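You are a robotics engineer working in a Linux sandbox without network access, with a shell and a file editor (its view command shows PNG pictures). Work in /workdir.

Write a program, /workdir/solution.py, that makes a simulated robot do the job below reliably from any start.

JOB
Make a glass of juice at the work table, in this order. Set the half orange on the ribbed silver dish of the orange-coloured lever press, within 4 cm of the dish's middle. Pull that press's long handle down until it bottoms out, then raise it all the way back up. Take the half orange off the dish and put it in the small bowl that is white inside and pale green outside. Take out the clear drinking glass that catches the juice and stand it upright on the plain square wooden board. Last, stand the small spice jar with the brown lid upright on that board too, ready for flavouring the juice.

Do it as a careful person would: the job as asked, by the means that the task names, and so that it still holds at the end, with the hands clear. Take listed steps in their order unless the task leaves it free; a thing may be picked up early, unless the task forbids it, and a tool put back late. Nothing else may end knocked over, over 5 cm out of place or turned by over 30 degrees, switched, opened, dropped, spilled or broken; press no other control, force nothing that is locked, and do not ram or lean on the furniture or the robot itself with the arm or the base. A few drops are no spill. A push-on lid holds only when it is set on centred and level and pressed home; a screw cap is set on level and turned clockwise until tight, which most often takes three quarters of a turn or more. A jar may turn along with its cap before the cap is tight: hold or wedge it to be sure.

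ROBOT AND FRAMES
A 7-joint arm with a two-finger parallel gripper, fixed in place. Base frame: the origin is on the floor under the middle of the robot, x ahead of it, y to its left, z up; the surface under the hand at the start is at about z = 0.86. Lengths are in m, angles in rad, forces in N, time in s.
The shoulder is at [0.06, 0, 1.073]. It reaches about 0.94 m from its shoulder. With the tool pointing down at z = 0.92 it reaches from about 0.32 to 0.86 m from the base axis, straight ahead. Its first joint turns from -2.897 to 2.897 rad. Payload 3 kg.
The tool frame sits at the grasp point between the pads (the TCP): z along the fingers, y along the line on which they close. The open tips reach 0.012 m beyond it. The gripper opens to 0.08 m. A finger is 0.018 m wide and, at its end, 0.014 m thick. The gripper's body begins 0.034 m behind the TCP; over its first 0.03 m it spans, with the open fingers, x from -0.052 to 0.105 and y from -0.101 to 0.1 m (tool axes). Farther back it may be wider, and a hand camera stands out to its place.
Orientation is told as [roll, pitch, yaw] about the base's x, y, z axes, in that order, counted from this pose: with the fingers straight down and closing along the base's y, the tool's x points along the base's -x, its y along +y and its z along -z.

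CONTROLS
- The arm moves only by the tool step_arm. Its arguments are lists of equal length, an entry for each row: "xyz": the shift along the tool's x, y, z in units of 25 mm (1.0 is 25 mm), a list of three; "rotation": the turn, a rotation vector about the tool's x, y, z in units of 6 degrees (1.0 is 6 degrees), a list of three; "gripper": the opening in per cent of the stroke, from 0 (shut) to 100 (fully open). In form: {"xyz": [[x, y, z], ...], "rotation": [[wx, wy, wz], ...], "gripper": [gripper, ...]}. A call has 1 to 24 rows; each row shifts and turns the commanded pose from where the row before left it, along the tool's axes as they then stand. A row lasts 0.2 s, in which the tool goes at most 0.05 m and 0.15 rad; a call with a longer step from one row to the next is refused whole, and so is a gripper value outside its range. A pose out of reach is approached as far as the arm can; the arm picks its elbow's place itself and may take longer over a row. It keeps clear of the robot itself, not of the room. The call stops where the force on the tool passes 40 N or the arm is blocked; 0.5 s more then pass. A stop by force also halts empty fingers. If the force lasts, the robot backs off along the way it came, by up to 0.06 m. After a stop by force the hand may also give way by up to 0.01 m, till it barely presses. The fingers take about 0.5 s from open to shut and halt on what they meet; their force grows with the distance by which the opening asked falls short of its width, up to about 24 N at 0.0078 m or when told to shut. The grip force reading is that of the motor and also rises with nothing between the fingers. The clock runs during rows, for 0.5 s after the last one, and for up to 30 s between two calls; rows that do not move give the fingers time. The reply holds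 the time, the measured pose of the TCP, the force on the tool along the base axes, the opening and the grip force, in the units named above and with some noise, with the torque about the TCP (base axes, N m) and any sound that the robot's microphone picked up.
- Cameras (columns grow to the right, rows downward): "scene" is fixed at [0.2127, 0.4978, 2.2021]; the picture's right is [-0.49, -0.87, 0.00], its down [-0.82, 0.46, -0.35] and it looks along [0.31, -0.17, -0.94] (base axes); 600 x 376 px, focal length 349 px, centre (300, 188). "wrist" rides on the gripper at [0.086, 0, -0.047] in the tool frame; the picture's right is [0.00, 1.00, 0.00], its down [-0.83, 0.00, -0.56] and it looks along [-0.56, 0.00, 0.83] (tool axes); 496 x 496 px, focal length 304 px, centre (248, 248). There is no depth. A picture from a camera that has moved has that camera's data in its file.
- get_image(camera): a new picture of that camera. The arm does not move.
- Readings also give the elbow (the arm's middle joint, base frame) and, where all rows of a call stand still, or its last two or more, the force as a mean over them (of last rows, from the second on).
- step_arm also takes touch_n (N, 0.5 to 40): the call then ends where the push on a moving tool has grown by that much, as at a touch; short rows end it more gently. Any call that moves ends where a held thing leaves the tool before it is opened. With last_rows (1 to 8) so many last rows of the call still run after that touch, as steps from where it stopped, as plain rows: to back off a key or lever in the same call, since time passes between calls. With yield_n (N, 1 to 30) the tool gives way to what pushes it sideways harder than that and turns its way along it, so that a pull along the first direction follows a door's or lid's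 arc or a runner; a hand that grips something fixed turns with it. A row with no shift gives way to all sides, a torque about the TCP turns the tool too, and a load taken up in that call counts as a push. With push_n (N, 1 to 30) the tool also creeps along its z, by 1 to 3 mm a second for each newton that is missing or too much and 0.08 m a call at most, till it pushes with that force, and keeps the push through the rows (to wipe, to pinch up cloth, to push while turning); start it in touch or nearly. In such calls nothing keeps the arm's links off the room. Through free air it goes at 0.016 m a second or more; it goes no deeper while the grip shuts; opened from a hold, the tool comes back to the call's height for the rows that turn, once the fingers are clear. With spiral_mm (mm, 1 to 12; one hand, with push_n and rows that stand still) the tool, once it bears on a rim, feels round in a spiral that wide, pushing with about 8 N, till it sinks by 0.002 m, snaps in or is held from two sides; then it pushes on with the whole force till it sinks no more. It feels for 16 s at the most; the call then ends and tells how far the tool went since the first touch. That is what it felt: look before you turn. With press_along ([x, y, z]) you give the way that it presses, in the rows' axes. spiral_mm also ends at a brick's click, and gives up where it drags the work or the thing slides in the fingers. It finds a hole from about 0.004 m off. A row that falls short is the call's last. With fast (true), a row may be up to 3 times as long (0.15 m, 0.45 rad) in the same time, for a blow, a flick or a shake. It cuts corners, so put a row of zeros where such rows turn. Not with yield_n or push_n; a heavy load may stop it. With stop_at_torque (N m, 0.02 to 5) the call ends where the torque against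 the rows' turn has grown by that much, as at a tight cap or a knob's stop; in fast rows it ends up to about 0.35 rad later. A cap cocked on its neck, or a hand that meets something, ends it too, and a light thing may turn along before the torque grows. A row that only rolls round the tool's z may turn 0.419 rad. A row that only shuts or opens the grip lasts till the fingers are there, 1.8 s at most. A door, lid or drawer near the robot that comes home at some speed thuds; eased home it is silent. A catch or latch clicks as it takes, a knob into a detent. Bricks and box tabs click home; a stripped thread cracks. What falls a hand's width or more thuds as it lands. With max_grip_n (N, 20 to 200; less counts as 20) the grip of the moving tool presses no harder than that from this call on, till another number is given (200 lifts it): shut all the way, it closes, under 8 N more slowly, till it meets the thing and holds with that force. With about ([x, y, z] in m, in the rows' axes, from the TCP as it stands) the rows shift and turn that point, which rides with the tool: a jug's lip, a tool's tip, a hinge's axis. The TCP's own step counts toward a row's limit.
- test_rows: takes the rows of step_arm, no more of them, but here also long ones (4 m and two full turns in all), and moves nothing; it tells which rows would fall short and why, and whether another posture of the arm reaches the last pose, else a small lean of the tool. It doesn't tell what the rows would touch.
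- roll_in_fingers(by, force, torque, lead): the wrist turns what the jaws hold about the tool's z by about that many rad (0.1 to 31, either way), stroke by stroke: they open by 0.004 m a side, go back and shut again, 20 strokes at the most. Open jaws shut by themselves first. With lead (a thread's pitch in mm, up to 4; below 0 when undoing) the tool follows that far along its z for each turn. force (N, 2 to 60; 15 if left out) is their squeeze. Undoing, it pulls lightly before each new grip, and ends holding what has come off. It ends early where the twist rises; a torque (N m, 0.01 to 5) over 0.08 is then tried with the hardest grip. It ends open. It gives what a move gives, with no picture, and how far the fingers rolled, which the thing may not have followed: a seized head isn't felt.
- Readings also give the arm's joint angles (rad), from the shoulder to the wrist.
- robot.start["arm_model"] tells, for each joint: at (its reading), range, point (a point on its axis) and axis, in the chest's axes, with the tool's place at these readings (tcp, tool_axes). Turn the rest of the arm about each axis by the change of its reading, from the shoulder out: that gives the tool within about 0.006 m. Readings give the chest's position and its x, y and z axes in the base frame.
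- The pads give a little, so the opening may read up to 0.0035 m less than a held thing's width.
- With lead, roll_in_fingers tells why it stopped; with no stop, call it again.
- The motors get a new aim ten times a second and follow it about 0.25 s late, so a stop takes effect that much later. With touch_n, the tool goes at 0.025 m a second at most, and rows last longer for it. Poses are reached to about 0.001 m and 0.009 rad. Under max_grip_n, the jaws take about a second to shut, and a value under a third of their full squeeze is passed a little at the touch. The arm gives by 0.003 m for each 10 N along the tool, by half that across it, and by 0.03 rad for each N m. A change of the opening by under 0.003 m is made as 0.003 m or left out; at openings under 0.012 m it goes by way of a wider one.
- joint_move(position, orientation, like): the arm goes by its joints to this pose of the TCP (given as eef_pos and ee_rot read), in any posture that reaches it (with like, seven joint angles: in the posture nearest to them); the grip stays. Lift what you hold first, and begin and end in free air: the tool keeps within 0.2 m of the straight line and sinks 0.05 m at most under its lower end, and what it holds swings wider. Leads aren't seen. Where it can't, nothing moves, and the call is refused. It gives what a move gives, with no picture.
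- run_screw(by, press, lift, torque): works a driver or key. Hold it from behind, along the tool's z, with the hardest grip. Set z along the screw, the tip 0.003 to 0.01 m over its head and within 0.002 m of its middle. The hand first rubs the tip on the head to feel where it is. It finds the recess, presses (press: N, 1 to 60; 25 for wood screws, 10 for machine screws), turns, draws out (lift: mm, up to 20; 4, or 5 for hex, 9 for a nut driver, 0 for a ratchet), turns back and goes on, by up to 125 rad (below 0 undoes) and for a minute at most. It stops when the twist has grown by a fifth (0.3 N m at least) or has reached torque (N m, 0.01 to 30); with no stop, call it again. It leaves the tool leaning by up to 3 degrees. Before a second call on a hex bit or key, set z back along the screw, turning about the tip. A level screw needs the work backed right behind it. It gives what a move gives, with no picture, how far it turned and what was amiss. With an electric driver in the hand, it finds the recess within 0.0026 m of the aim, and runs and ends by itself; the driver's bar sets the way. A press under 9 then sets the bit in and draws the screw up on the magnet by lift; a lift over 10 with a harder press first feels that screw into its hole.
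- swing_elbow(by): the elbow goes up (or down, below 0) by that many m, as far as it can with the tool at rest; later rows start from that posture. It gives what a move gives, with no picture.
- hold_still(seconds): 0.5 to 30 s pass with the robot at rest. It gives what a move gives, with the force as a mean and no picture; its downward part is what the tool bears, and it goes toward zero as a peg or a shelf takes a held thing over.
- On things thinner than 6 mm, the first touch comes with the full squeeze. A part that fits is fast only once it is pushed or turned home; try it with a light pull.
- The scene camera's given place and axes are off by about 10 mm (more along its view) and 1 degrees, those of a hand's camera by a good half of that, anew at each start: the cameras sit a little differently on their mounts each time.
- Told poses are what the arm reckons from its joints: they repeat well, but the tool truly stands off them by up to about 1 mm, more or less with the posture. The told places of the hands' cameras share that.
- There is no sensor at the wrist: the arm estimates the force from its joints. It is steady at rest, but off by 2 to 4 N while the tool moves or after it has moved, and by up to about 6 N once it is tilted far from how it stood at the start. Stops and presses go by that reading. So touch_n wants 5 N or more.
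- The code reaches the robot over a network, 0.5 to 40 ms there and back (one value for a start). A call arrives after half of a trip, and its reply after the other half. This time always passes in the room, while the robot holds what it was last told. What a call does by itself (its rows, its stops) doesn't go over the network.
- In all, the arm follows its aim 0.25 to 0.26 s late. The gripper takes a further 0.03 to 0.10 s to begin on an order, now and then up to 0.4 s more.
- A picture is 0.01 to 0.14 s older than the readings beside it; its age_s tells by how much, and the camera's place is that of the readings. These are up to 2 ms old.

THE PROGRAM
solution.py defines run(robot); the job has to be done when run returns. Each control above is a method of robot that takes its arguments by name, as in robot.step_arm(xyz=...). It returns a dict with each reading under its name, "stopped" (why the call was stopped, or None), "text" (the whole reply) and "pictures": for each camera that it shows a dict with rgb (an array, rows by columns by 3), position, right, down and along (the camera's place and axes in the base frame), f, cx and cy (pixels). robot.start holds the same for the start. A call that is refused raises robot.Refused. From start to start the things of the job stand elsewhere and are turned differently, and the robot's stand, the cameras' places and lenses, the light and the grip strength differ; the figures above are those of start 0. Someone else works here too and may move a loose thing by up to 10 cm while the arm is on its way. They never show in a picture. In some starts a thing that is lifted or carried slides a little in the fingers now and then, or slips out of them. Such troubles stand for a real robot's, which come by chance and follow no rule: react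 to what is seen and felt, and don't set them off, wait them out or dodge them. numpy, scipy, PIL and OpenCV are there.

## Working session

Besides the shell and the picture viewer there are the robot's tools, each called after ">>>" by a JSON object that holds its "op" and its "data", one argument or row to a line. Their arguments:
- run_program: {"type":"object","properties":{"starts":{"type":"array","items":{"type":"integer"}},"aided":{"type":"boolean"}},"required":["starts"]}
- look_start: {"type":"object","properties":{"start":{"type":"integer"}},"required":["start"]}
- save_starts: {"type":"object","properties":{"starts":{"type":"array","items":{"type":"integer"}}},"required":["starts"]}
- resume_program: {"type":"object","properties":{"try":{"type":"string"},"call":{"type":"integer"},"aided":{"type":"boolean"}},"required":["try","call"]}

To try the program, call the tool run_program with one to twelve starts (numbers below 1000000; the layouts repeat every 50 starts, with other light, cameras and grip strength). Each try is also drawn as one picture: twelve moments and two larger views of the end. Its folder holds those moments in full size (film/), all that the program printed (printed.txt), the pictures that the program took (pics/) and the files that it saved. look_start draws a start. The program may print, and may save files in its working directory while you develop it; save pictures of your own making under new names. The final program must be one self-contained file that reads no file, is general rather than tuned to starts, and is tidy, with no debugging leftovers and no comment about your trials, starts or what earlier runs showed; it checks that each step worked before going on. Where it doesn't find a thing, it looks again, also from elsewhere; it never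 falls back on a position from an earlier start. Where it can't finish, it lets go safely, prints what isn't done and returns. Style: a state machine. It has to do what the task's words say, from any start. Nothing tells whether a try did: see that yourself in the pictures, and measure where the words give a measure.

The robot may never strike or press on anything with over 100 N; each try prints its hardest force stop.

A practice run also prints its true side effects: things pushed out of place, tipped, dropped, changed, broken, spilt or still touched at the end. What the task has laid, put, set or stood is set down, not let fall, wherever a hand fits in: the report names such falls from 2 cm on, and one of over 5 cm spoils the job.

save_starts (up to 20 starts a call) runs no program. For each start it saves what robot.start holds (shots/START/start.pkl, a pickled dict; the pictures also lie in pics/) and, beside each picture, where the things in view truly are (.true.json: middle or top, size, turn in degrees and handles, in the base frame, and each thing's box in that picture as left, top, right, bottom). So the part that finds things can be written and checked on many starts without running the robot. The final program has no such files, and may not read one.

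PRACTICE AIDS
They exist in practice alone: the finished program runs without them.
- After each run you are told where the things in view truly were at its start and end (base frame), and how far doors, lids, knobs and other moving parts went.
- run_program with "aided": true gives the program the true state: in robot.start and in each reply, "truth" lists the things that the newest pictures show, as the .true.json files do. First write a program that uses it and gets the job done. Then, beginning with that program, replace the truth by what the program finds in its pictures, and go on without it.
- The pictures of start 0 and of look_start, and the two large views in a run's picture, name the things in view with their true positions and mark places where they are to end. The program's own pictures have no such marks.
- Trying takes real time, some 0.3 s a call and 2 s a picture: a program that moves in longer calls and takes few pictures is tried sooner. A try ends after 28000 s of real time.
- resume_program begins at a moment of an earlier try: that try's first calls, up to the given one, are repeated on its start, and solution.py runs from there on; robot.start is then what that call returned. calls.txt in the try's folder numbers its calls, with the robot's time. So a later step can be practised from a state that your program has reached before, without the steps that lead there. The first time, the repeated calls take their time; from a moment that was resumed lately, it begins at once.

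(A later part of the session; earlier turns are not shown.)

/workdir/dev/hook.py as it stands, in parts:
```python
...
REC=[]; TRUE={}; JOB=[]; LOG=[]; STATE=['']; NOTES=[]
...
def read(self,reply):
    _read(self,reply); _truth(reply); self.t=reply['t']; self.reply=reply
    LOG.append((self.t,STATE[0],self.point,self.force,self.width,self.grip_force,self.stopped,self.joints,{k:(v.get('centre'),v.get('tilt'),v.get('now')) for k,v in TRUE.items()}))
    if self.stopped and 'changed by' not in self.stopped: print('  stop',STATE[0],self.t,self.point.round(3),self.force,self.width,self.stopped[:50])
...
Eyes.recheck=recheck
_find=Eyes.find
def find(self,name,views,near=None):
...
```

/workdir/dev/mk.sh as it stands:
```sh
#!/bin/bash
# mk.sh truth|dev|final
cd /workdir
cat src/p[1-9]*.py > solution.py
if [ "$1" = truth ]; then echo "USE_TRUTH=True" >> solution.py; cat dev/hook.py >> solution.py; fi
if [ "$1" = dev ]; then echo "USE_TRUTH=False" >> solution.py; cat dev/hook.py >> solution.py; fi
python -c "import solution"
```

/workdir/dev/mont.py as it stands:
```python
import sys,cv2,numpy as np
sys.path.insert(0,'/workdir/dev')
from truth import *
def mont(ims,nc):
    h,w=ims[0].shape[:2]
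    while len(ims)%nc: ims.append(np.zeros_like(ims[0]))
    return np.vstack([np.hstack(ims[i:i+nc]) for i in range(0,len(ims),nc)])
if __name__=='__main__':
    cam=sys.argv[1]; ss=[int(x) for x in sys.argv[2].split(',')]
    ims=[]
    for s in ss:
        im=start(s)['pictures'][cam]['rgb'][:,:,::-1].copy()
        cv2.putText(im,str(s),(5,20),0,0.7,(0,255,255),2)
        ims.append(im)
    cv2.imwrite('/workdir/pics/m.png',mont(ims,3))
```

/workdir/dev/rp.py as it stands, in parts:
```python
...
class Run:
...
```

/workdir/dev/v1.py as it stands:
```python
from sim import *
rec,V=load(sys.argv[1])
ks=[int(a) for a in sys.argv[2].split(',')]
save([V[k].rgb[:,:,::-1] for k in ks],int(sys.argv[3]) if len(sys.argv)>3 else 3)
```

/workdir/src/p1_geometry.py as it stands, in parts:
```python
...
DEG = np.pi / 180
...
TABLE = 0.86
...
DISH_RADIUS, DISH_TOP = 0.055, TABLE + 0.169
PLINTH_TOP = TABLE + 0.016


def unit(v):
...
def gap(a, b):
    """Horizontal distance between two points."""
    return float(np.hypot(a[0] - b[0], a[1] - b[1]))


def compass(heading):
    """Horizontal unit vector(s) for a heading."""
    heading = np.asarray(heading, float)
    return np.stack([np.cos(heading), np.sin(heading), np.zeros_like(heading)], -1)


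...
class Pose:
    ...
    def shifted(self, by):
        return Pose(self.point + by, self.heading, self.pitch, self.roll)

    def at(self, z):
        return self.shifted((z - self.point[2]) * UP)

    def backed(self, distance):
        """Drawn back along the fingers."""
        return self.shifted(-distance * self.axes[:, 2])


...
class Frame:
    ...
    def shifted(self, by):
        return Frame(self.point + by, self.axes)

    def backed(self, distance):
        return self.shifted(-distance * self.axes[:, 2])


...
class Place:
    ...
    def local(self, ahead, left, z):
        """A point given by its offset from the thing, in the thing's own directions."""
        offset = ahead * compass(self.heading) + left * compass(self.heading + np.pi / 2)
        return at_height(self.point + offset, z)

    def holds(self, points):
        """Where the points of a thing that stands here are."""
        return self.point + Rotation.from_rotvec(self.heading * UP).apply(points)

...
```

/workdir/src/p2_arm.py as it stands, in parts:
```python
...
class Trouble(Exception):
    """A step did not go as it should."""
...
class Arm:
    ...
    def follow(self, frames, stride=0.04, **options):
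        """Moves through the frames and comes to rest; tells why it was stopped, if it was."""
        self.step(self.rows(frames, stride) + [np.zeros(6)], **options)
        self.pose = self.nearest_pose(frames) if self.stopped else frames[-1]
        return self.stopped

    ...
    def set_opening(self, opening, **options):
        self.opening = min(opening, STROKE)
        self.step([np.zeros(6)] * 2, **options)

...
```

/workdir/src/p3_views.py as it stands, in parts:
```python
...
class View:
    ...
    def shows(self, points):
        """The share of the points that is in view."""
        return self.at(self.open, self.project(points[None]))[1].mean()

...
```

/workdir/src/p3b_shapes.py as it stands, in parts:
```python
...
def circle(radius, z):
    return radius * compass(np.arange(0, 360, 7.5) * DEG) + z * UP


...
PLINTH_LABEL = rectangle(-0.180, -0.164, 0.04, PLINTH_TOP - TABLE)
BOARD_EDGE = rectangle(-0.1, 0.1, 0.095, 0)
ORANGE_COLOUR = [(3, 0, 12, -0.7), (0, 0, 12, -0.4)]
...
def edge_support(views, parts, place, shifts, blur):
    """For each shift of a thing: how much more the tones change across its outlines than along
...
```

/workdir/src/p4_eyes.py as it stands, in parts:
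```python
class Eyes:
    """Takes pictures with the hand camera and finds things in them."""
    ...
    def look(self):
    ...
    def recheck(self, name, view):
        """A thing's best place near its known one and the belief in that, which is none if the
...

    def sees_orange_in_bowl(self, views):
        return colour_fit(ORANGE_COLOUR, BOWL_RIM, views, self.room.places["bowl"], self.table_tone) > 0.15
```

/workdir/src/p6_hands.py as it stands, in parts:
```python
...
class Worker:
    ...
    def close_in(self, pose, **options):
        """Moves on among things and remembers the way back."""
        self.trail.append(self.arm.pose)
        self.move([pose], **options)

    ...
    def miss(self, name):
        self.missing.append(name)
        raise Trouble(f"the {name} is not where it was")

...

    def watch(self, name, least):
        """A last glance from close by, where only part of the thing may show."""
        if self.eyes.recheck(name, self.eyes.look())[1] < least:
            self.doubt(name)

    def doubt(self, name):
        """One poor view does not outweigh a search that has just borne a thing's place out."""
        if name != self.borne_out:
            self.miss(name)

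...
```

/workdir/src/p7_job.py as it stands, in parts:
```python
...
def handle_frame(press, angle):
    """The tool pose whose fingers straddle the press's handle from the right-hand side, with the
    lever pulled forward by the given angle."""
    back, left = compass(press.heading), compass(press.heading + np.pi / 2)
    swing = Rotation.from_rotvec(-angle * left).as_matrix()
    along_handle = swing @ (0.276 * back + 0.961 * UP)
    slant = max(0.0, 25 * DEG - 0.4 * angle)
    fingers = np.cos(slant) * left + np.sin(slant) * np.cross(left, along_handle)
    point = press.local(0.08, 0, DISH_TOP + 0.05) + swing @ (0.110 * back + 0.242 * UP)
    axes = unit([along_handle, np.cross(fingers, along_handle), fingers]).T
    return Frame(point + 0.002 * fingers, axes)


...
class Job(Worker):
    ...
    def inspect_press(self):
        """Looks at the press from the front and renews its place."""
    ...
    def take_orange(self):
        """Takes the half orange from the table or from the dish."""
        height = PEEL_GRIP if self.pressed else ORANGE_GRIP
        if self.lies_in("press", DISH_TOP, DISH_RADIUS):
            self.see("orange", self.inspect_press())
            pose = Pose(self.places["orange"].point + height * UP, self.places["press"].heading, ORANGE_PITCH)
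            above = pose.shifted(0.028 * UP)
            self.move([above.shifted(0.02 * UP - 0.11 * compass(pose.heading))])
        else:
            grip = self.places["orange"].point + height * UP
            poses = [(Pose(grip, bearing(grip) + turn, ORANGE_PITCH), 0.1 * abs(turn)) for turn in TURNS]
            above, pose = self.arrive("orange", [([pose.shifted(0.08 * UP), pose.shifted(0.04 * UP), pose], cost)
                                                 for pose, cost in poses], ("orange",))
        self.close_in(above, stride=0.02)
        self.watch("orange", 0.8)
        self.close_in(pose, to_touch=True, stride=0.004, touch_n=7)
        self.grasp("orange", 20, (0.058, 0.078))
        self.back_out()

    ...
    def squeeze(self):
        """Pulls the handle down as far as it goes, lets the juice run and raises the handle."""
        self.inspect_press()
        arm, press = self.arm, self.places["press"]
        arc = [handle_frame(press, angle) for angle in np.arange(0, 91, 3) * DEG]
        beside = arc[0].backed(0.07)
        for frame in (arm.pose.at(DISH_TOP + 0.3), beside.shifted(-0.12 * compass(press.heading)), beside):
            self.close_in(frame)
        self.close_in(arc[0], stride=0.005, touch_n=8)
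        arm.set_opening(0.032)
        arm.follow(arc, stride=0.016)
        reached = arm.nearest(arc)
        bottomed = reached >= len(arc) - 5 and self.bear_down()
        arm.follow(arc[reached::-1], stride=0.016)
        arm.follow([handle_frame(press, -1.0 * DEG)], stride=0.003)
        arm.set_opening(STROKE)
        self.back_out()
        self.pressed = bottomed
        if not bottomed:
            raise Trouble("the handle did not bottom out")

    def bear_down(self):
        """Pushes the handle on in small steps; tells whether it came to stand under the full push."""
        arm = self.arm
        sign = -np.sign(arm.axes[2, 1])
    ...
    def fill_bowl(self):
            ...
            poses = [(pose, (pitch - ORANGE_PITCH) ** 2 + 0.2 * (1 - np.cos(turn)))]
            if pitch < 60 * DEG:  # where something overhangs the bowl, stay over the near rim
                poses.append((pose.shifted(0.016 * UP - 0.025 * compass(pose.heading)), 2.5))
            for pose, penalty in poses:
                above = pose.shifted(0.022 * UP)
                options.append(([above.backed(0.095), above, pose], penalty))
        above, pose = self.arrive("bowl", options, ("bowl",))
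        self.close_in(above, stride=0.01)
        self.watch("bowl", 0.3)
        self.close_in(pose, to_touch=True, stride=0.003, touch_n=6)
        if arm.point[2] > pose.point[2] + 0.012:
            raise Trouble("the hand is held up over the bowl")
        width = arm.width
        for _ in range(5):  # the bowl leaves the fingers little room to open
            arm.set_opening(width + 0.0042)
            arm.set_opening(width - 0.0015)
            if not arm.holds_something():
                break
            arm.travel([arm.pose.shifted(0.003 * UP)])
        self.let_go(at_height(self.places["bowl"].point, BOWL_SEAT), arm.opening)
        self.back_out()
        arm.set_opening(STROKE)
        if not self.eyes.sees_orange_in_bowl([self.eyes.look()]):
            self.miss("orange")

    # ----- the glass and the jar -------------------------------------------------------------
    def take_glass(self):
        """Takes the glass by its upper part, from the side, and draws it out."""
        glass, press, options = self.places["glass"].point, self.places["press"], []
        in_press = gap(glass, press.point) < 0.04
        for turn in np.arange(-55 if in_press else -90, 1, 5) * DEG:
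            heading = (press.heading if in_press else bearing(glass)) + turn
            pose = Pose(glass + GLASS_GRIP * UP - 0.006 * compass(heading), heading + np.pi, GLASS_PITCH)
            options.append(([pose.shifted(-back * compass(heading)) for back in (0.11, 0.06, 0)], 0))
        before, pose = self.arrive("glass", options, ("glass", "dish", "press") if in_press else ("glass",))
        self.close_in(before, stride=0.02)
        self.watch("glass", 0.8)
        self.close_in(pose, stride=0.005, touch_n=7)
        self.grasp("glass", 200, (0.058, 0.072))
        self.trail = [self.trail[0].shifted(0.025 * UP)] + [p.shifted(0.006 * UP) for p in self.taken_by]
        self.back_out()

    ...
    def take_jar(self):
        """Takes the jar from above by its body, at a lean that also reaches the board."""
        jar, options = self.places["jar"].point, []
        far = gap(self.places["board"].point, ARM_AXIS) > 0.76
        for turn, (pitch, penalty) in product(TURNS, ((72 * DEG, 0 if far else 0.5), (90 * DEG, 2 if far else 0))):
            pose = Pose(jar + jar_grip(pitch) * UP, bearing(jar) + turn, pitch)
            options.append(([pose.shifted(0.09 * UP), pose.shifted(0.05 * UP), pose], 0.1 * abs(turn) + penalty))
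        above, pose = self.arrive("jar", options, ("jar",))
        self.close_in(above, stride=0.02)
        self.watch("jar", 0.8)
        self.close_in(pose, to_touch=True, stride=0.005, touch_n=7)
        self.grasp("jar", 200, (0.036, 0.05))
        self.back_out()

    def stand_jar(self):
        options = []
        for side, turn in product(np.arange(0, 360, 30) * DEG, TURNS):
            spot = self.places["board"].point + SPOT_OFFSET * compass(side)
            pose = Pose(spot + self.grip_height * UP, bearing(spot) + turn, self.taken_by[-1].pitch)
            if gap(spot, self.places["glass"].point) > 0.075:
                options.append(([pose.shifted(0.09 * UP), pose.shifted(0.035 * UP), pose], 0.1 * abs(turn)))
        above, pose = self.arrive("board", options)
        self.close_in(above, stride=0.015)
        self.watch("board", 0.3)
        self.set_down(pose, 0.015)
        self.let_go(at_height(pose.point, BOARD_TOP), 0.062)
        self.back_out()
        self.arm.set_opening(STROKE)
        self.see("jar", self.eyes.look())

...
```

View /workdir/pics/m.png

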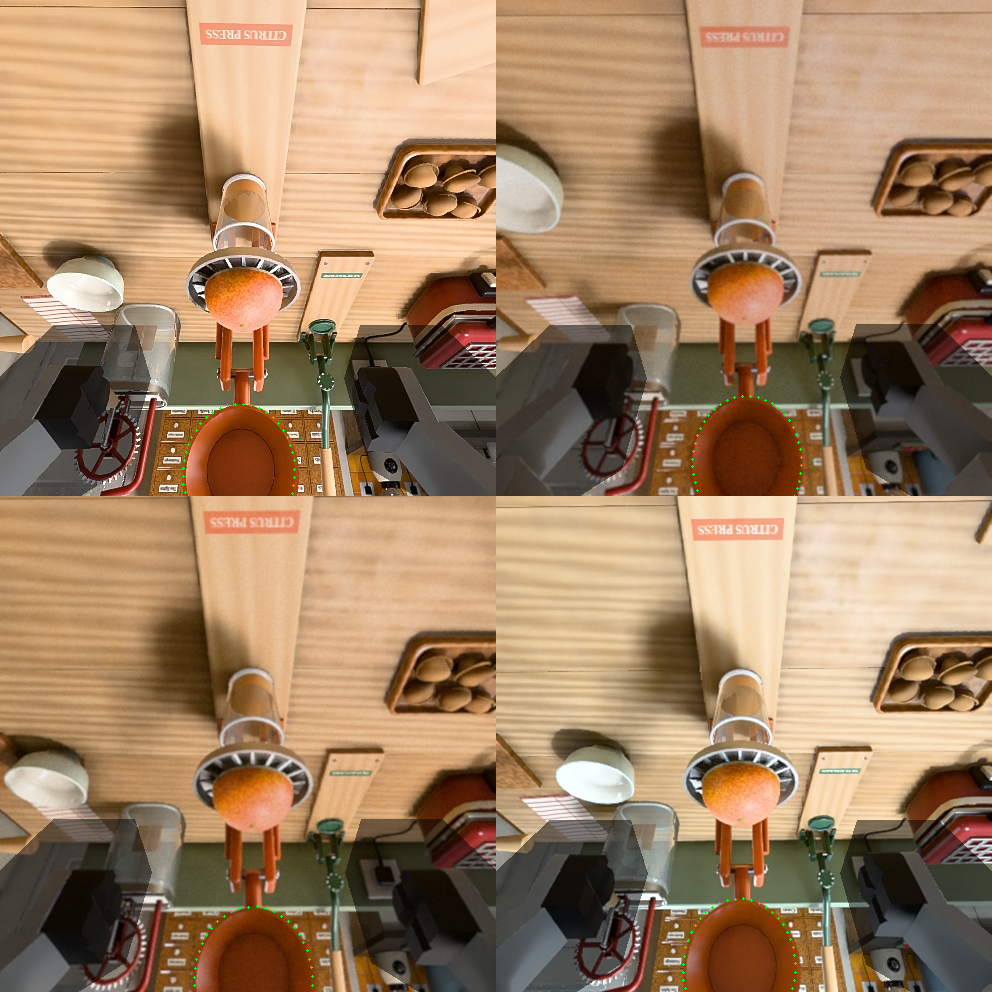

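```bash
cd /workdir; python - <<'E'
def sub(p,a,b):
    s=open(p).read(); assert s.count(a)==1,(p,a,s.count(a)); open(p,'w').write(s.replace(a,b))
sub('src/p1_geometry.py',"""PLINTH_TOP = TABLE + 0.016
""","""PLINTH_TOP = TABLE + 0.016
HINGE = np.array([0.08, 0.0, 0.219])  # of the lever, from the press's foot under the dish
""")
sub('src/p3b_shapes.py',"""BOARD_EDGE =""","""CUP_RIM = Rotation.from_euler("y", -80.5 * DEG).apply(circle(0.045, 0)) + [-0.0255, 0, 0.081]  # from the hinge
BOARD_EDGE =""")
sub('src/p4_eyes.py',"""    def sees_orange_in_bowl(""","""    def lever_angle(self, view):
        \"\"\"How far the press's lever is pulled forward, by where its cup shows.\"\"\"
        def support(angle):
            cup = HINGE + Rotation.from_euler("y", -angle).apply(CUP_RIM)
            return edge_support([view], [cup], self.room.places["press"], np.zeros((1, 3)), 0.002)[0]
        return max(np.arange(0, 31, 2) * DEG, key=support)

    def sees_orange_in_bowl(""")
sub('src/p6_hands.py',"""    def watch(self, name, least):
        \"\"\"A last glance from close by, where only part of the thing may show.\"\"\"
        if self.eyes.recheck(name, self.eyes.look())[1] < least:
            self.doubt(name)
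""","""    def watch(self, name):
        \"\"\"A glance from close by, where only part of the thing may show, that it is still there.\"\"\"
        view = self.eyes.look()
        place, belief = self.eyes.recheck(name, view)
        if belief < 0.7 or gap(place.point, self.places[name].point) > 0.012:
            self.doubt(name)
        return view
""")
p='src/p7_job.py'
for a in ('"orange", 0.8','"bowl", 0.3','"glass", 0.8','"jar", 0.8','"board", 0.3'):
    sub(p,f'self.watch({a})',f'self.watch({a.split(",")[0]})')
sub(p,"""        self.inspect_press()
        arm, press = self.arm, self.places["press"]
        arc = [handle_frame(press, angle) for angle in np.arange(0, 91, 3) * DEG]
        beside = arc[0].backed(0.07)
        for frame in (arm.pose.at(DISH_TOP + 0.3), beside.shifted(-0.12 * compass(press.heading)), beside):
            self.close_in(frame)
        self.close_in(arc[0], stride=0.005, touch_n=8)
        arm.set_opening(0.032)
        arm.follow(arc, stride=0.016)
""","""        first = int(self.eyes.lever_angle(self.inspect_press()) / (3 * DEG))
        arm, press = self.arm, self.places["press"]
        arc = [handle_frame(press, angle) for angle in np.arange(0, 91, 3) * DEG]
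        beside = arc[first].backed(0.07)
        for frame in (arm.pose.at(DISH_TOP + 0.3), beside.shifted(-0.12 * compass(press.heading)), beside):
            self.close_in(frame)
        self.close_in(arc[first], stride=0.005, touch_n=8)
        arm.set_opening(0.032)
        arm.follow(arc[first:], stride=0.016)
""")
sub(p,"""        self.pressed = bottomed
        if not bottomed:
            raise Trouble("the handle did not bottom out")
""","""        if not bottomed:
            raise Trouble("the handle did not bottom out")
        if self.eyes.lever_angle(self.inspect_press()) > 5 * DEG:
            raise Trouble("the handle is not all the way up")
        self.pressed = True
""")
sub(p,"""    point = press.local(0.08, 0, DISH_TOP + 0.05) + swing""","""    point = press.holds(HINGE) + swing""")
sub(p,"""        if not self.eyes.sees_orange_in_bowl([self.eyes.look()]):
            self.miss("orange")
""","""        if not self.eyes.sees_orange_in_bowl([self.watch("bowl")]):
            self.miss("orange")
""")
sub('dev/hook.py',"""_find=Eyes.find""","""_lever=Eyes.lever_angle
def lever(self,view):
    a=_lever(self,view); NOTES.append((len(REC)-1,STATE[0],'lever','',round(a/DEG),0))
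    if a>0: print('  ',*NOTES[-1])
    return a
Eyes.lever_angle=lever
_find=Eyes.find""")
E
cd dev; cat > r5.py <<'E'
from rp import *
for a in sys.argv[1:]:
    d,k=a.split(':'); k=int(k); R=Run(d); v=R.view(k)
    print(R.eyes.lever_angle(v)/DEG,[round(float(edge_support([v],[HINGE + Rotation.from_euler("y", -a*DEG).apply(CUP_RIM)],R.room.places['press'],np.zeros((1,3)),0.002)[0]),2) for a in range(-2,12,2)])
E
python r5.py 028_start41:19 028_start7:19 028_start30:19 028_start5:24
```

```text
0.0 [0.62, 0.56, 0.47, 0.31, 0.19, 0.2, 0.21]
0.0 [0.47, 0.49, 0.37, 0.24, 0.14, 0.1, 0.11]
0.0 [0.52, 0.52, 0.26, 0.08, 0.13, 0.05, 0.1]
0.0 [0.62, 0.53, 0.38, 0.26, 0.26, 0.14, 0.04]
```

```bash
cd /workdir; bash dev/mk.sh dev
```

```text
(no output)
```

>>> {"op": "run_program", "data": {
  "starts": [8,10,11,12,13,15,16,19,21,22,23,25],
  "aided": true
}}

```text
start 8: the program ran to its end; ended at 277 s after 158 calls; force stops 0; side effects: none; picture: runs/029_start8/film.png
truly, at the start (base frame, m): orange half middle [0.295, 0.185, 0.878], turned 97.0 degrees; citrus press dish top [0.605, 0.28, 1.029], turned -90.0 degrees; citrus press lever middle [0.726, 0.28, 1.212], turned to -0.0 degrees (shut 0.0, open 106.0); muesli bowl middle [0.552, 0.073, 0.89], turned 99.0 degrees; juice glass middle [0.605, 0.28, 0.924], turned 90.0 degrees; fruit board top [0.376, 0.555, 0.871], turned -128.0 degrees; spice jar middle [0.389, 0.024, 0.903], turned 39.0 degrees
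truly, at the end (base frame, m): orange half middle [0.551, 0.073, 0.9], turned -96.0 degrees; citrus press dish top [0.607, 0.283, 1.029], turned -92.0 degrees; citrus press lever middle [0.728, 0.28, 1.212], turned to -0.0 degrees (shut 0.0, open 106.0); muesli bowl middle [0.552, 0.072, 0.89], turned 99.0 degrees; juice glass middle [0.405, 0.596, 0.92], turned 140.0 degrees; fruit board top [0.376, 0.555, 0.871], turned -128.0 degrees; spice jar middle [0.35, 0.515, 0.915], turned 127.0 degrees; lid middle [0.35, 0.515, 0.954], turned 127.0 degrees; fruit board middle [0.376, 0.555, 0.866], turned -128.0 degrees; walnut middle [0.583, 0.545, 0.88], turned 91.0 degrees; walnut middle [0.578, 0.496, 0.881], turned 90.0 degrees; walnut middle [0.578, 0.584, 0.88], turned 90.0 degrees; walnut middle [0.623, 0.54, 0.881], turned 90.0 degrees; walnut middle [0.614, 0.494, 0.877], turned 98.0 degrees; nut tray middle [0.6, 0.54, 0.87], turned 90.0 degrees; walnut middle [0.631, 0.578, 0.878], turned 80.0 degrees
truly, parts that move: citrus press lever turns from 0 (shut) to 106 (open) degrees: -0 at the start, -0 to 96.3 on the way, -0 at the end; oat flaker crank turns from 0 (shut) to 360 (open) degrees: 0 at the start, 0 to 0 on the way, 0 at the end; churn crank turns from 0 (shut) to 360 (open) degrees: -0 at the start, -0 to -0 on the way, -0 at the end; nutcracker lever turns from 0 (shut) to 106 (open) degrees: -0 at the start, -0 to -0 on the way, -0 at the end; churn paddle turns from 0 (shut) to 360 (open) degrees: -0 at the start, -0 to -0 on the way, -0 at the end
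  stop take_jar 221.9 [0.389 0.024 0.985] [-1.5 -0.3 -0.3] 0.0 stopped in row 5: the held thing left the tool; th
take_jar: the jar has left the fingers
   32 search find jar 1.54 1
   40 final_check find board 1.13 2

start 10: the program ran to its end; ended at 284 s after 160 calls; force stops 0; side effects: none; picture: runs/029_start10/film.png
truly, at the start (base frame, m): orange half middle [0.336, 0.112, 0.878], turned 82.0 degrees; citrus press dish top [0.605, 0.28, 1.029], turned -90.0 degrees; citrus press lever middle [0.726, 0.28, 1.212], turned to -0.0 degrees (shut 0.0, open 106.0); muesli bowl middle [0.63, 0.0, 0.89], turned 150.0 degrees; juice glass middle [0.605, 0.28, 0.924], turned 90.0 degrees; fruit board top [0.376, 0.538, 0.871], turned 2.0 degrees; spice jar middle [0.53, -0.198, 0.903], turned 124.0 degrees
truly, at the end (base frame, m): orange half middle [0.63, 0.0, 0.9], turned -131.0 degrees; citrus press dish top [0.606, 0.282, 1.029], turned -91.0 degrees; citrus press lever middle [0.728, 0.28, 1.212], turned to -0.0 degrees (shut 0.0, open 106.0); muesli bowl middle [0.63, -0.001, 0.89], turned 150.0 degrees; juice glass middle [0.424, 0.554, 0.92], turned 139.0 degrees; fruit board top [0.376, 0.538, 0.871], turned 2.0 degrees; spice jar middle [0.332, 0.512, 0.915], turned 149.0 degrees; lid middle [0.332, 0.512, 0.954], turned 149.0 degrees; fruit board middle [0.376, 0.538, 0.866], turned 2.0 degrees; walnut middle [0.578, 0.496, 0.881], turned 90.0 degrees; walnut middle [0.584, 0.544, 0.88], turned 91.0 degrees; walnut middle [0.578, 0.584, 0.88], turned 90.0 degrees; walnut middle [0.614, 0.494, 0.877], turned 98.0 degrees; walnut middle [0.623, 0.54, 0.881], turned 90.0 degrees; nut tray middle [0.6, 0.54, 0.87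], turned 90.0 degrees; walnut middle [0.631, 0.578, 0.878], turned 80.0 degrees
truly, parts that move: citrus press lever turns from 0 (shut) to 106 (open) degrees: -0 at the start, -0 to 96.4 on the way, -0 at the end; oat flaker crank turns from 0 (shut) to 360 (open) degrees: 0 at the start, 0 to 0 on the way, 0 at the end; churn crank turns from 0 (shut) to 360 (open) degrees: -0 at the start, -0 to -0 on the way, -0 at the end; nutcracker lever turns from 0 (shut) to 106 (open) degrees: -0 at the start, -0 to -0 on the way, -0 at the end; churn paddle turns from 0 (shut) to 360 (open) degrees: -0 at the start, -0 to -0 on the way, -0 at the end
   35 final_check find board 0.0 -1
final_check: the board is not where it was
   38 search find board 1.01 1
   41 final_check find board 1.0 1

start 11: the program ran to its end; ended at 347 s after 199 calls; force stops 0; side effects: none; picture: runs/029_start11/film.png
truly, at the start (base frame, m): orange half middle [0.295, 0.203, 0.878], turned -25.0 degrees; citrus press dish top [0.605, 0.23, 1.029], turned -90.0 degrees; citrus press lever middle [0.726, 0.23, 1.212], turned to -0.0 degrees (shut 0.0, open 106.0); muesli bowl middle [0.796, 0.039, 0.89], turned 38.0 degrees; juice glass middle [0.605, 0.23, 0.924], turned 90.0 degrees; fruit board top [0.386, 0.645, 0.871], turned 75.0 degrees; spice jar middle [0.438, -0.064, 0.903], turned 85.0 degrees
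truly, at the end (base frame, m): orange half middle [0.797, 0.039, 0.9], turned 172.0 degrees; citrus press dish top [0.605, 0.23, 1.029], turned -90.0 degrees; citrus press lever middle [0.726, 0.23, 1.212], turned to 0.1 degrees (shut 0.0, open 106.0); muesli bowl middle [0.796, 0.039, 0.89], turned 38.0 degrees; juice glass middle [0.408, 0.691, 0.92], turned 168.0 degrees; fruit board top [0.386, 0.645, 0.871], turned 75.0 degrees; spice jar middle [0.366, 0.601, 0.915], turned 38.0 degrees; walnut middle [0.584, 0.494, 0.88], turned 91.0 degrees; walnut middle [0.578, 0.534, 0.88], turned 90.0 degrees; walnut middle [0.623, 0.49, 0.881], turned 90.0 degrees; walnut middle [0.578, 0.446, 0.881], turned 90.0 degrees; walnut middle [0.614, 0.444, 0.877], turned 98.0 degrees; walnut middle [0.631, 0.528, 0.878], turned 80.0 degrees; nut tray middle [0.6, 0.49, 0.87], turned 90.0 degrees; lid middle [0.366, 0.601, 0.954], turned 38.0 degrees; waffle plate middle [0.615, 0.68, 0.869], turned 90.0 degrees
truly, parts that move: citrus press lever turns from 0 (shut) to 106 (open) degrees: -0 at the start, -0 to 96.5 on the way, 0.1 at the end; oat flaker crank turns from 0 (shut) to 360 (open) degrees: 0 at the start, 0 to 0 on the way, 0 at the end; churn crank turns from 0 (shut) to 360 (open) degrees: -0 at the start, -0 to -0 on the way, -0 at the end; nutcracker lever turns from 0 (shut) to 106 (open) degrees: -0 at the start, -0 to -0 on the way, -0 at the end; churn paddle turns from 0 (shut) to 360 (open) degrees: -0 at the start, -0 to -0 on the way, -0 at the end
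  plan take_jar turn 120 pitch 72 15.363 14.636 -0.005 0.047 0.012
   30 stand_jar see board 0.53 15
stand_jar: the board is not where it was
   33 search find board 1.48 7
   39 final_check find board 0.0 -1
final_check: the board is not where it was
   42 search find board 0.0 -1
   45 search find board 1.05 9
   48 final_check find board 1.06 3
   48 final_check find jar 0.0 -1
final_check: the jar is not where it was
   51 search find jar 0.0 -1
   54 search find jar 1.51 2

start 12: the program ran to its end; ended at 263 s after 141 calls; force stops 0; side effects: none; picture: runs/029_start12/film.png
truly, at the start (base frame, m): orange half middle [0.347, 0.31, 0.878], turned -145.0 degrees; citrus press dish top [0.655, 0.28, 1.029], turned -90.0 degrees; citrus press lever middle [0.776, 0.28, 1.212], turned to -0.0 degrees (shut 0.0, open 106.0); muesli bowl middle [0.676, -0.012, 0.89], turned -20.0 degrees; juice glass middle [0.655, 0.28, 0.924], turned 90.0 degrees; fruit board top [0.402, 0.514, 0.871], turned -88.0 degrees; spice jar middle [0.492, -0.003, 0.903], turned 25.0 degrees
truly, at the end (base frame, m): orange half middle [0.675, -0.011, 0.9], turned 81.0 degrees; citrus press dish top [0.656, 0.282, 1.029], turned -92.0 degrees; citrus press lever middle [0.778, 0.278, 1.212], turned to -0.0 degrees (shut 0.0, open 106.0); muesli bowl middle [0.676, -0.011, 0.89], turned -21.0 degrees; juice glass middle [0.432, 0.556, 0.92], turned 162.0 degrees; fruit board top [0.402, 0.514, 0.871], turned -88.0 degrees; spice jar middle [0.377, 0.474, 0.915], turned 51.0 degrees; lid middle [0.377, 0.474, 0.954], turned 51.0 degrees; fruit board middle [0.402, 0.514, 0.866], turned -88.0 degrees; walnut middle [0.628, 0.496, 0.881], turned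 90.0 degrees; walnut middle [0.633, 0.545, 0.88], turned 91.0 degrees; walnut middle [0.628, 0.584, 0.88], turned 90.0 degrees; walnut middle [0.664, 0.494, 0.877], turned 98.0 degrees; walnut middle [0.673, 0.54, 0.881], turned 90.0 degrees; nut tray middle [0.65, 0.54, 0.87], turned 90.0 degrees; citrus press middle [0.601, 0.283, 0.976], turned -92.0 degrees
truly, parts that move: citrus press lever turns from 0 (shut) to 106 (open) degrees: -0 at the start, -0 to 96.4 on the way, -0 at the end; churn crank turns from 0 (shut) to 360 (open) degrees: -0 at the start, -0 to -0 on the way, -0 at the end; oat flaker crank turns from 0 (shut) to 360 (open) degrees: 0 at the start, 0 to 0 on the way, 0 at the end; nutcracker lever turns from 0 (shut) to 106 (open) degrees: -0 at the start, -0 to -0 on the way, -0 at the end; churn paddle turns from 0 (shut) to 360 (open) degrees: -0 at the start, -0 to -0 on the way, -0 at the end

start 13: the program ran to its end; ended at 90 s after 48 calls; force stops 0; side effects: none; picture: runs/029_start13/film.png
truly, at the start (base frame, m): orange half middle [0.359, 0.099, 0.878], turned -36.0 degrees; citrus press dish top [0.605, 0.28, 1.029], turned -90.0 degrees; citrus press lever middle [0.726, 0.28, 1.212], turned to -0.0 degrees (shut 0.0, open 106.0); muesli bowl middle [0.795, 0.055, 0.89], turned -38.0 degrees; juice glass middle [0.605, 0.28, 0.924], turned 90.0 degrees; fruit board top [0.358, 0.708, 0.871], turned 142.0 degrees; spice jar middle [0.553, -0.074, 0.903], turned 4.0 degrees
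truly, at the end (base frame, m): orange half middle [0.359, 0.101, 0.878], turned -35.0 degrees; citrus press dish top [0.605, 0.28, 1.029], turned -90.0 degrees; citrus press lever middle [0.726, 0.28, 1.212], turned to -0.0 degrees (shut 0.0, open 106.0); muesli bowl middle [0.795, 0.055, 0.89], turned -38.0 degrees; fruit board top [0.358, 0.708, 0.871], turned 142.0 degrees; spice jar middle [0.553, -0.074, 0.903], turned 4.0 degrees; lid middle [0.553, -0.074, 0.942], turned 4.0 degrees; citrus press middle [0.55, 0.28, 0.976], turned -90.0 degrees; oat flaker crank middle [0.769, -0.06, 1.026], turned to 0.0 degrees (shut 0.0, open 360.0)
truly, parts that move: citrus press lever turns from 0 (shut) to 106 (open) degrees: -0 at the start, -0 to -0 on the way, -0 at the end; oat flaker crank turns from 0 (shut) to 360 (open) degrees: 0 at the start, 0 to 0 on the way, 0 at the end
load_press: there is no free way within reach
load_press: there is no free way within reach
load_press: there is no free way within reach
load_press: there is no free way within reach
load_press: there is no free way within reach
load_press: there is no free way within reach
load_press: there is no free way within reach
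load_press: there is no free way within reach
Not done: pressing the half orange, putting it in the bowl, standing the glass on the board, standing the jar on the board, the final check

start 15: the program ran to its end; ended at 275 s after 146 calls; force stops 0; side effects: none; picture: runs/029_start15/film.png
truly, at the start (base frame, m): orange half middle [0.297, 0.281, 0.878], turned -136.0 degrees; citrus press dish top [0.605, 0.28, 1.029], turned -90.0 degrees; citrus press lever middle [0.726, 0.28, 1.212], turned to -0.0 degrees (shut 0.0, open 106.0); muesli bowl middle [0.802, 0.077, 0.89], turned -164.0 degrees; juice glass middle [0.605, 0.28, 0.924], turned 90.0 degrees; fruit board top [0.39, 0.486, 0.871], turned 80.0 degrees; spice jar middle [0.591, -0.055, 0.903], turned -31.0 degrees
truly, at the end (base frame, m): orange half middle [0.804, 0.076, 0.9], turned 31.0 degrees; citrus press dish top [0.605, 0.281, 1.029], turned -91.0 degrees; citrus press lever middle [0.727, 0.278, 1.212], turned to -0.0 degrees (shut 0.0, open 106.0); muesli bowl middle [0.802, 0.076, 0.89], turned -164.0 degrees; juice glass middle [0.416, 0.528, 0.92], turned 136.0 degrees; fruit board top [0.39, 0.486, 0.871], turned 80.0 degrees; spice jar middle [0.367, 0.444, 0.915], turned 1.0 degrees; lid middle [0.367, 0.444, 0.954], turned 1.0 degrees; walnut middle [0.578, 0.496, 0.881], turned 90.0 degrees; fruit board middle [0.39, 0.486, 0.866], turned 80.0 degrees; citrus press middle [0.55, 0.282, 0.976], turned -91.0 degrees; walnut middle [0.583, 0.545, 0.88], turned 91.0 degrees; walnut middle [0.614, 0.494, 0.877], turned 98.0 degrees; walnut middle [0.623, 0.54, 0.881], turned 90.0 degrees; walnut middle [0.578, 0.584, 0.88], turned 90.0 degrees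; nut tray middle [0.6, 0.54, 0.87], turned 90.0 degrees
truly, parts that move: citrus press lever turns from 0 (shut) to 106 (open) degrees: -0 at the start, -0 to 96.4 on the way, -0 at the end; oat flaker crank turns from 0 (shut) to 360 (open) degrees: 0 at the start, 0 to 0 on the way, 0 at the end; churn crank turns from 0 (shut) to 360 (open) degrees: -0 at the start, -0 to -0 on the way, -0 at the end; nutcracker lever turns from 0 (shut) to 106 (open) degrees: -0 at the start, -0 to -0 on the way, -0 at the end; churn paddle turns from 0 (shut) to 360 (open) degrees: -0 at the start, -0 to -0 on the way, -0 at the end

start 16: the program ran to its end; ended at 331 s after 177 calls; force stops 0; side effects: none; picture: runs/029_start16/film.png
truly, at the start (base frame, m): orange half middle [0.294, 0.248, 0.878], turned -112.0 degrees; citrus press dish top [0.605, 0.28, 1.029], turned -90.0 degrees; citrus press lever middle [0.726, 0.28, 1.212], turned to -0.0 degrees (shut 0.0, open 106.0); muesli bowl middle [0.694, 0.116, 0.89], turned 69.0 degrees; juice glass middle [0.605, 0.28, 0.924], turned 90.0 degrees; fruit board top [0.383, 0.591, 0.871], turned -6.0 degrees; spice jar middle [0.472, -0.007, 0.903], turned -120.0 degrees
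truly, at the end (base frame, m): orange half middle [0.693, 0.115, 0.9], turned -132.0 degrees; citrus press dish top [0.605, 0.28, 1.029], turned -90.0 degrees; citrus press lever middle [0.727, 0.28, 1.212], turned to -0.0 degrees (shut 0.0, open 106.0); muesli bowl middle [0.694, 0.116, 0.89], turned 69.0 degrees; juice glass middle [0.41, 0.633, 0.92], turned 172.0 degrees; fruit board top [0.383, 0.591, 0.871], turned -6.0 degrees; spice jar middle [0.363, 0.547, 0.915], turned -20.0 degrees; lid middle [0.363, 0.547, 0.954], turned -20.0 degrees; fruit board middle [0.383, 0.591, 0.866], turned -6.0 degrees; walnut middle [0.584, 0.544, 0.88], turned 91.0 degrees; walnut middle [0.578, 0.584, 0.88], turned 90.0 degrees; walnut middle [0.578, 0.496, 0.881], turned 90.0 degrees
truly, parts that move: citrus press lever turns from 0 (shut) to 106 (open) degrees: -0 at the start, -0 to 96.4 on the way, -0 at the end; oat flaker crank turns from 0 (shut) to 360 (open) degrees: 0 at the start, 0 to 0 on the way, 0 at the end; churn crank turns from 0 (shut) to 360 (open) degrees: -0 at the start, -0 to -0 on the way, -0 at the end; nutcracker lever turns from 0 (shut) to 106 (open) degrees: -0 at the start, -0 to -0 on the way, -0 at the end; churn paddle turns from 0 (shut) to 360 (open) degrees: -0 at the start, -0 to -0 on the way, -0 at the end
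   15 take_orange see orange 0.0 71
take_orange: the orange is not where it was
   18 search find orange 1.71 1
  stop take_orange 194.2 [0.528 0.279 1.088] [-1.1 -0.8  1. ] 0.0497 stopped in row 7: the held thing left the tool; th
take_orange: the orange has left the fingers
   28 search find orange 1.55 3
   44 final_check find board 1.04 1

start 19: the program ran to its end; ended at 253 s after 141 calls; force stops 0; side effects: none; picture: runs/029_start19/film.png
truly, at the start (base frame, m): orange half middle [0.31, 0.21, 0.878], turned -56.0 degrees; citrus press dish top [0.605, 0.23, 1.029], turned -90.0 degrees; citrus press lever middle [0.726, 0.23, 1.212], turned to -0.0 degrees (shut 0.0, open 106.0); muesli bowl middle [0.579, -0.212, 0.89], turned 105.0 degrees; juice glass middle [0.605, 0.23, 0.924], turned 90.0 degrees; fruit board top [0.327, 0.475, 0.871], turned 174.0 degrees; spice jar middle [0.356, -0.017, 0.903], turned -152.0 degrees
truly, at the end (base frame, m): orange half middle [0.578, -0.211, 0.9], turned 68.0 degrees; citrus press dish top [0.607, 0.233, 1.029], turned -91.0 degrees; citrus press lever middle [0.728, 0.23, 1.212], turned to -0.0 degrees (shut 0.0, open 106.0); muesli bowl middle [0.579, -0.211, 0.89], turned 105.0 degrees; juice glass middle [0.352, 0.519, 0.92], turned 151.0 degrees; fruit board top [0.327, 0.475, 0.871], turned 174.0 degrees; spice jar middle [0.286, 0.45, 0.915], turned 110.0 degrees; lid middle [0.286, 0.45, 0.954], turned 110.0 degrees; fruit board middle [0.327, 0.475, 0.866], turned 174.0 degrees; walnut middle [0.578, 0.446, 0.881], turned 90.0 degrees; walnut middle [0.584, 0.494, 0.88], turned 91.0 degrees; walnut middle [0.578, 0.534, 0.88], turned 90.0 degrees; walnut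 middle [0.614, 0.444, 0.877], turned 98.0 degrees; citrus press middle [0.552, 0.234, 0.976], turned -91.0 degrees; walnut middle [0.623, 0.49, 0.881], turned 90.0 degrees; nut tray middle [0.6, 0.49, 0.87], turned 90.0 degrees
truly, parts that move: citrus press lever turns from 0 (shut) to 106 (open) degrees: -0 at the start, -0 to 96.4 on the way, -0 at the end; oat flaker crank turns from 0 (shut) to 360 (open) degrees: 0 at the start, 0 to 0 on the way, 0 at the end; churn crank turns from 0 (shut) to 360 (open) degrees: -0 at the start, -0 to -0 on the way, -0 at the end; nutcracker lever turns from 0 (shut) to 106 (open) degrees: -0 at the start, -0 to -0 on the way, -0 at the end

start 21: the program ran to its end; ended at 266 s after 143 calls; force stops 0; side effects: none; picture: runs/029_start21/film.png
truly, at the start (base frame, m): orange half middle [0.471, 0.153, 0.878], turned -89.0 degrees; citrus press dish top [0.605, 0.28, 1.029], turned -90.0 degrees; citrus press lever middle [0.726, 0.28, 1.212], turned to -0.0 degrees (shut 0.0, open 106.0); muesli bowl middle [0.814, 0.118, 0.89], turned -88.0 degrees; juice glass middle [0.605, 0.28, 0.924], turned 90.0 degrees; fruit board top [0.366, 0.641, 0.871], turned -171.0 degrees; spice jar middle [0.513, -0.052, 0.903], turned -112.0 degrees
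truly, at the end (base frame, m): orange half middle [0.812, 0.118, 0.9], turned 175.0 degrees; citrus press dish top [0.606, 0.282, 1.029], turned -91.0 degrees; citrus press lever middle [0.728, 0.28, 1.212], turned to -0.0 degrees (shut 0.0, open 106.0); muesli bowl middle [0.814, 0.118, 0.89], turned -88.0 degrees; juice glass middle [0.392, 0.687, 0.92], turned 166.0 degrees; fruit board top [0.366, 0.641, 0.871], turned -171.0 degrees; spice jar middle [0.345, 0.599, 0.915], turned -11.0 degrees; lid middle [0.345, 0.599, 0.954], turned -11.0 degrees; fruit board middle [0.366, 0.641, 0.866], turned -171.0 degrees; walnut middle [0.578, 0.584, 0.88], turned 90.0 degrees; walnut middle [0.584, 0.544, 0.88], turned 91.0 degrees; walnut middle [0.578, 0.496, 0.881], turned 90.0 degrees
truly, parts that move: citrus press lever turns from 0 (shut) to 106 (open) degrees: -0 at the start, -0 to 96.4 on the way, -0 at the end; oat flaker crank turns from 0 (shut) to 360 (open) degrees: 0 at the start, 0 to 0 on the way, 0 at the end; churn crank turns from 0 (shut) to 360 (open) degrees: -0 at the start, -0 to -0 on the way, -0 at the end; nutcracker lever turns from 0 (shut) to 106 (open) degrees: -0 at the start, -0 to -0 on the way, -0 at the end; churn paddle turns from 0 (shut) to 360 (open) degrees: -0 at the start, -0 to -0 on the way, -0 at the end

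start 22: the program ran to its end; ended at 854 s after 712 calls; force stops 0; side effects: none; picture: runs/029_start22/film.png
truly, at the start (base frame, m): orange half middle [0.321, 0.249, 0.878], turned -164.0 degrees; citrus press dish top [0.605, 0.28, 1.029], turned -90.0 degrees; citrus press lever middle [0.726, 0.28, 1.212], turned to -0.0 degrees (shut 0.0, open 106.0); muesli bowl middle [0.612, -0.092, 0.89], turned 178.0 degrees; juice glass middle [0.605, 0.28, 0.924], turned 90.0 degrees; fruit board top [0.374, 0.585, 0.871], turned -169.0 degrees; spice jar middle [0.563, 0.063, 0.903], turned -8.0 degrees
truly, at the end (base frame, m): 
truly, parts that move: citrus press lever turns from 0 (shut) to 106 (open) degrees: -0 at the start, -0 to -0 on the way, -0 at the end; oat flaker crank turns from 0 (shut) to 360 (open) degrees: 0 at the start, 0 to 0 on the way, 0 at the end
  stop take_orange 62.6 [0.32  0.249 0.938] [-0.4 -0.3  0.4] 0.0638 stopped in row 5: the held thing left the tool; th
take_orange: the orange has left the fingers
   19 search find orange 1.73 1
  stop load_press 98.9 [0.34  0.256 0.969] [-0.2  0.6  0. ] 0.0441 stopped in row 3: the held thing left the tool; th
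load_press: the orange has left the fingers
   24 search find orange 0.0 -1
   27 search find orange 0.0 -1
   30 search find orange 0.0 -1
   48 search find orange 0.0 -1
   63 search find orange 0.0 -1
search: the orange is nowhere to be seen
   66 search find orange 0.0 -1
   69 search find orange 0.0 -1
   72 search find orange 0.0 -1
   90 search find orange 0.0 -1
   105 search find orange 0.0 -1
search: the orange is nowhere to be seen
   108 search find orange 0.0 -1
   111 search find orange 0.0 -1
   114 search find orange 0.0 -1
   132 search find orange 0.0 -1
   147 search find orange 0.0 -1
search: the orange is nowhere to be seen
   150 search find orange 0.0 -1
   153 search find orange 0.0 -1
   156 search find orange 0.0 -1
   174 search find orange 0.0 -1
   189 search find orange 0.0 -1
search: the orange is nowhere to be seen
   192 search find orange 0.0 -1
   195 search find orange 0.0 -1
   198 search find orange 0.0 -1
   216 search find orange 0.0 -1
   231 search find orange 0.0 -1
search: the orange is nowhere to be seen
   234 search find orange 0.0 -1
   237 search find orange 0.0 -1
   240 search find orange 0.0 -1
   258 search find orange 0.0 -1
   273 search find orange 0.0 -1
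search: the orange is nowhere to be seen
   276 search find orange 0.0 -1
   279 search find orange 0.0 -1
   282 search find orange 0.0 -1
   300 search find orange 0.0 -1
   315 search find orange 0.0 -1
search: the orange is nowhere to be seen
Not done: pressing the half orange, putting it in the bowl, standing the glass on the board, standing the jar on the board, the final check

start 23: the program ran to its end; ended at 445 s after 264 calls; force stops 0; side effects: none; picture: runs/029_start23/film.png
truly, at the start (base frame, m): orange half middle [0.311, 0.14, 0.878], turned -110.0 degrees; citrus press dish top [0.605, 0.33, 1.029], turned -90.0 degrees; citrus press lever middle [0.726, 0.33, 1.212], turned to -0.0 degrees (shut 0.0, open 106.0); muesli bowl middle [0.681, 0.11, 0.89], turned 76.0 degrees; juice glass middle [0.605, 0.33, 0.924], turned 90.0 degrees; fruit board top [0.366, 0.753, 0.871], turned 27.0 degrees; spice jar middle [0.38, -0.122, 0.903], turned 163.0 degrees
truly, at the end (base frame, m): orange half middle [0.678, 0.111, 0.9], turned 17.0 degrees; citrus press dish top [0.604, 0.331, 1.029], turned -90.0 degrees; citrus press lever middle [0.725, 0.33, 1.212], turned to -0.0 degrees (shut 0.0, open 106.0); muesli bowl middle [0.681, 0.111, 0.89], turned 76.0 degrees; juice glass middle [0.388, 0.803, 0.92], turned -178.0 degrees; fruit board top [0.366, 0.753, 0.871], turned 27.0 degrees; spice jar middle [0.366, 0.706, 0.915], turned 146.0 degrees; lid middle [0.366, 0.706, 0.954], turned 146.0 degrees; fruit board middle [0.366, 0.753, 0.866], turned 27.0 degrees; walnut middle [0.578, 0.546, 0.881], turned 90.0 degrees; walnut middle [0.583, 0.595, 0.88], turned 91.0 degrees; walnut middle [0.578, 0.634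, 0.88], turned 90.0 degrees
truly, parts that move: citrus press lever turns from 0 (shut) to 106 (open) degrees: -0 at the start, -0 to 96.4 on the way, -0 at the end; oat flaker crank turns from 0 (shut) to 360 (open) degrees: 0 at the start, 0 to 0 on the way, 0 at the end; churn crank turns from 0 (shut) to 360 (open) degrees: -0 at the start, -0 to -0 on the way, -0 at the end; nutcracker lever turns from 0 (shut) to 106 (open) degrees: -0 at the start, -0 to -0 on the way, -0 at the end; churn paddle turns from 0 (shut) to 360 (open) degrees: -0 at the start, -0 to -0 on the way, -0 at the end
  stop load_press 67.3 [0.388 0.229 1.018] [-1.  -1.3  1.2] 0.0484 stopped in row 7: the held thing left the tool; th
load_press: the orange has left the fingers
   19 search find orange 1.47 3
   20 take_orange see orange 0.0 71
take_orange: the orange is not where it was
   23 search find orange 1.39 2
   38 take_jar watch jar 0.83 3
   44 final_check find board 1.11 3
   44 final_check find jar 0.0 -1
final_check: the jar is not where it was
   47 search find jar 1.43 1
   50 final_check find board 1.13 3
   50 final_check find jar 0.0 -1
final_check: the jar is not where it was
   53 search find jar 1.51 1
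   56 final_check find board 1.09 3
   56 final_check find jar 0.0 -1
final_check: the jar is not where it was
   59 search find jar 1.47 2
   62 final_check find board 1.07 3
   62 final_check find jar 0.0 -1
final_check: the jar is not where it was
   65 search find jar 1.48 2
   68 final_check find board 1.14 3
   68 final_check find jar 0.0 -1
final_check: the jar is not where it was
   71 search find jar 1.53 2
   74 final_check find board 1.12 3
   74 final_check find jar 0.0 -1
final_check: the jar is not where it was
   77 search find jar 1.47 2
   80 final_check find board 1.14 3
   80 final_check find jar 0.0 -1
final_check: the jar is not where it was
Not done: standing the jar on the board, the final check

start 25: the program ran to its end; ended at 259 s after 142 calls; force stops 0; side effects: none; picture: runs/029_start25/film.png
truly, at the start (base frame, m): orange half middle [0.384, 0.111, 0.878], turned 111.0 degrees; citrus press dish top [0.605, 0.28, 1.029], turned -90.0 degrees; citrus press lever middle [0.726, 0.28, 1.212], turned to -0.0 degrees (shut 0.0, open 106.0); muesli bowl middle [0.558, 0.0, 0.89], turned 169.0 degrees; juice glass middle [0.605, 0.28, 0.924], turned 90.0 degrees; fruit board top [0.374, 0.64, 0.871], turned -124.0 degrees; spice jar middle [0.324, -0.127, 0.903], turned -13.0 degrees
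truly, at the end (base frame, m): orange half middle [0.556, 0.0, 0.9], turned -69.0 degrees; citrus press dish top [0.606, 0.281, 1.029], turned -91.0 degrees; citrus press lever middle [0.727, 0.28, 1.212], turned to -0.0 degrees (shut 0.0, open 106.0); muesli bowl middle [0.557, 0.0, 0.89], turned 169.0 degrees; juice glass middle [0.397, 0.685, 0.92], turned 164.0 degrees; fruit board top [0.374, 0.64, 0.871], turned -124.0 degrees; spice jar middle [0.348, 0.6, 0.915], turned -58.0 degrees; lid middle [0.348, 0.6, 0.954], turned -58.0 degrees; fruit board middle [0.374, 0.64, 0.866], turned -124.0 degrees; walnut middle [0.578, 0.584, 0.88], turned 90.0 degrees; walnut middle [0.584, 0.544, 0.88], turned 91.0 degrees; walnut middle [0.578, 0.496, 0.881], turned 90.0 degrees; nut tray middle [0.6, 0.54, 0.87], turned 90.0 degrees
truly, parts that move: citrus press lever turns from 0 (shut) to 106 (open) degrees: -0 at the start, -0 to 96.3 on the way, -0 at the end; oat flaker crank turns from 0 (shut) to 360 (open) degrees: 0 at the start, 0 to 0 on the way, 0 at the end; churn crank turns from 0 (shut) to 360 (open) degrees: -0 at the start, -0 to -0 on the way, -0 at the end; nutcracker lever turns from 0 (shut) to 106 (open) degrees: -0 at the start, -0 to -0 on the way, -0 at the end; churn paddle turns from 0 (shut) to 360 (open) degrees: -0 at the start, -0 to -0 on the way, -0 at the end
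```

```bash
cd /workdir/dev; python v1.py 029_start22 21,23,26,29 2; python - <<'E'
from rp import *
R=Run('029_start22')
for l in R.LOG:
    if 95<l[0]<115: print(round(l[0],1),l[1],l[2].round(3),l[4],l[8].get('orange half'))
print([t for t in R.rec[25]['truth'] if t['name']=='orange half'])
E
```

```text
95.5 take_orange [0.321 0.253 0.876] 0.0676 ([0.321, 0.253, 0.879], 0, None)
97.5 take_orange [0.322 0.253 0.956] 0.0676 ([0.322, 0.252, 0.958], 0, None)
98.9 load_press [0.34  0.256 0.969] 0.0441 ([0.33, 0.365, 0.885], 136, None)
100.0 recover [0.34  0.256 0.969] 0.0802 ([0.327, 0.351, 0.879], 178, None)
101.0 recover [0.34  0.256 0.969] 0.0802 ([0.327, 0.351, 0.879], 178, None)
106.9 search [0.332 0.206 1.21 ] 0.0802 ([0.327, 0.351, 0.879], 178, None)
108.6 search [0.331 0.196 1.21 ] 0.0802 ([0.327, 0.351, 0.879], 178, None)
109.4 search [0.331 0.196 1.21 ] 0.0802 ([0.327, 0.351, 0.879], 178, None)
110.6 search [0.365 0.232 1.212] 0.0802 ([0.327, 0.351, 0.879], 178, None)
111.8 search [0.402 0.199 1.21 ] 0.0802 ([0.327, 0.351, 0.879], 178, None)
[{'name': 'orange half', 'centre': [0.327, 0.351, 0.879], 'size': [0.074, 0.074, 0.037], 'yaw': 162.0, 'tilt': 178, 'foot_top_z': [0.859, 0.898]}]
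```

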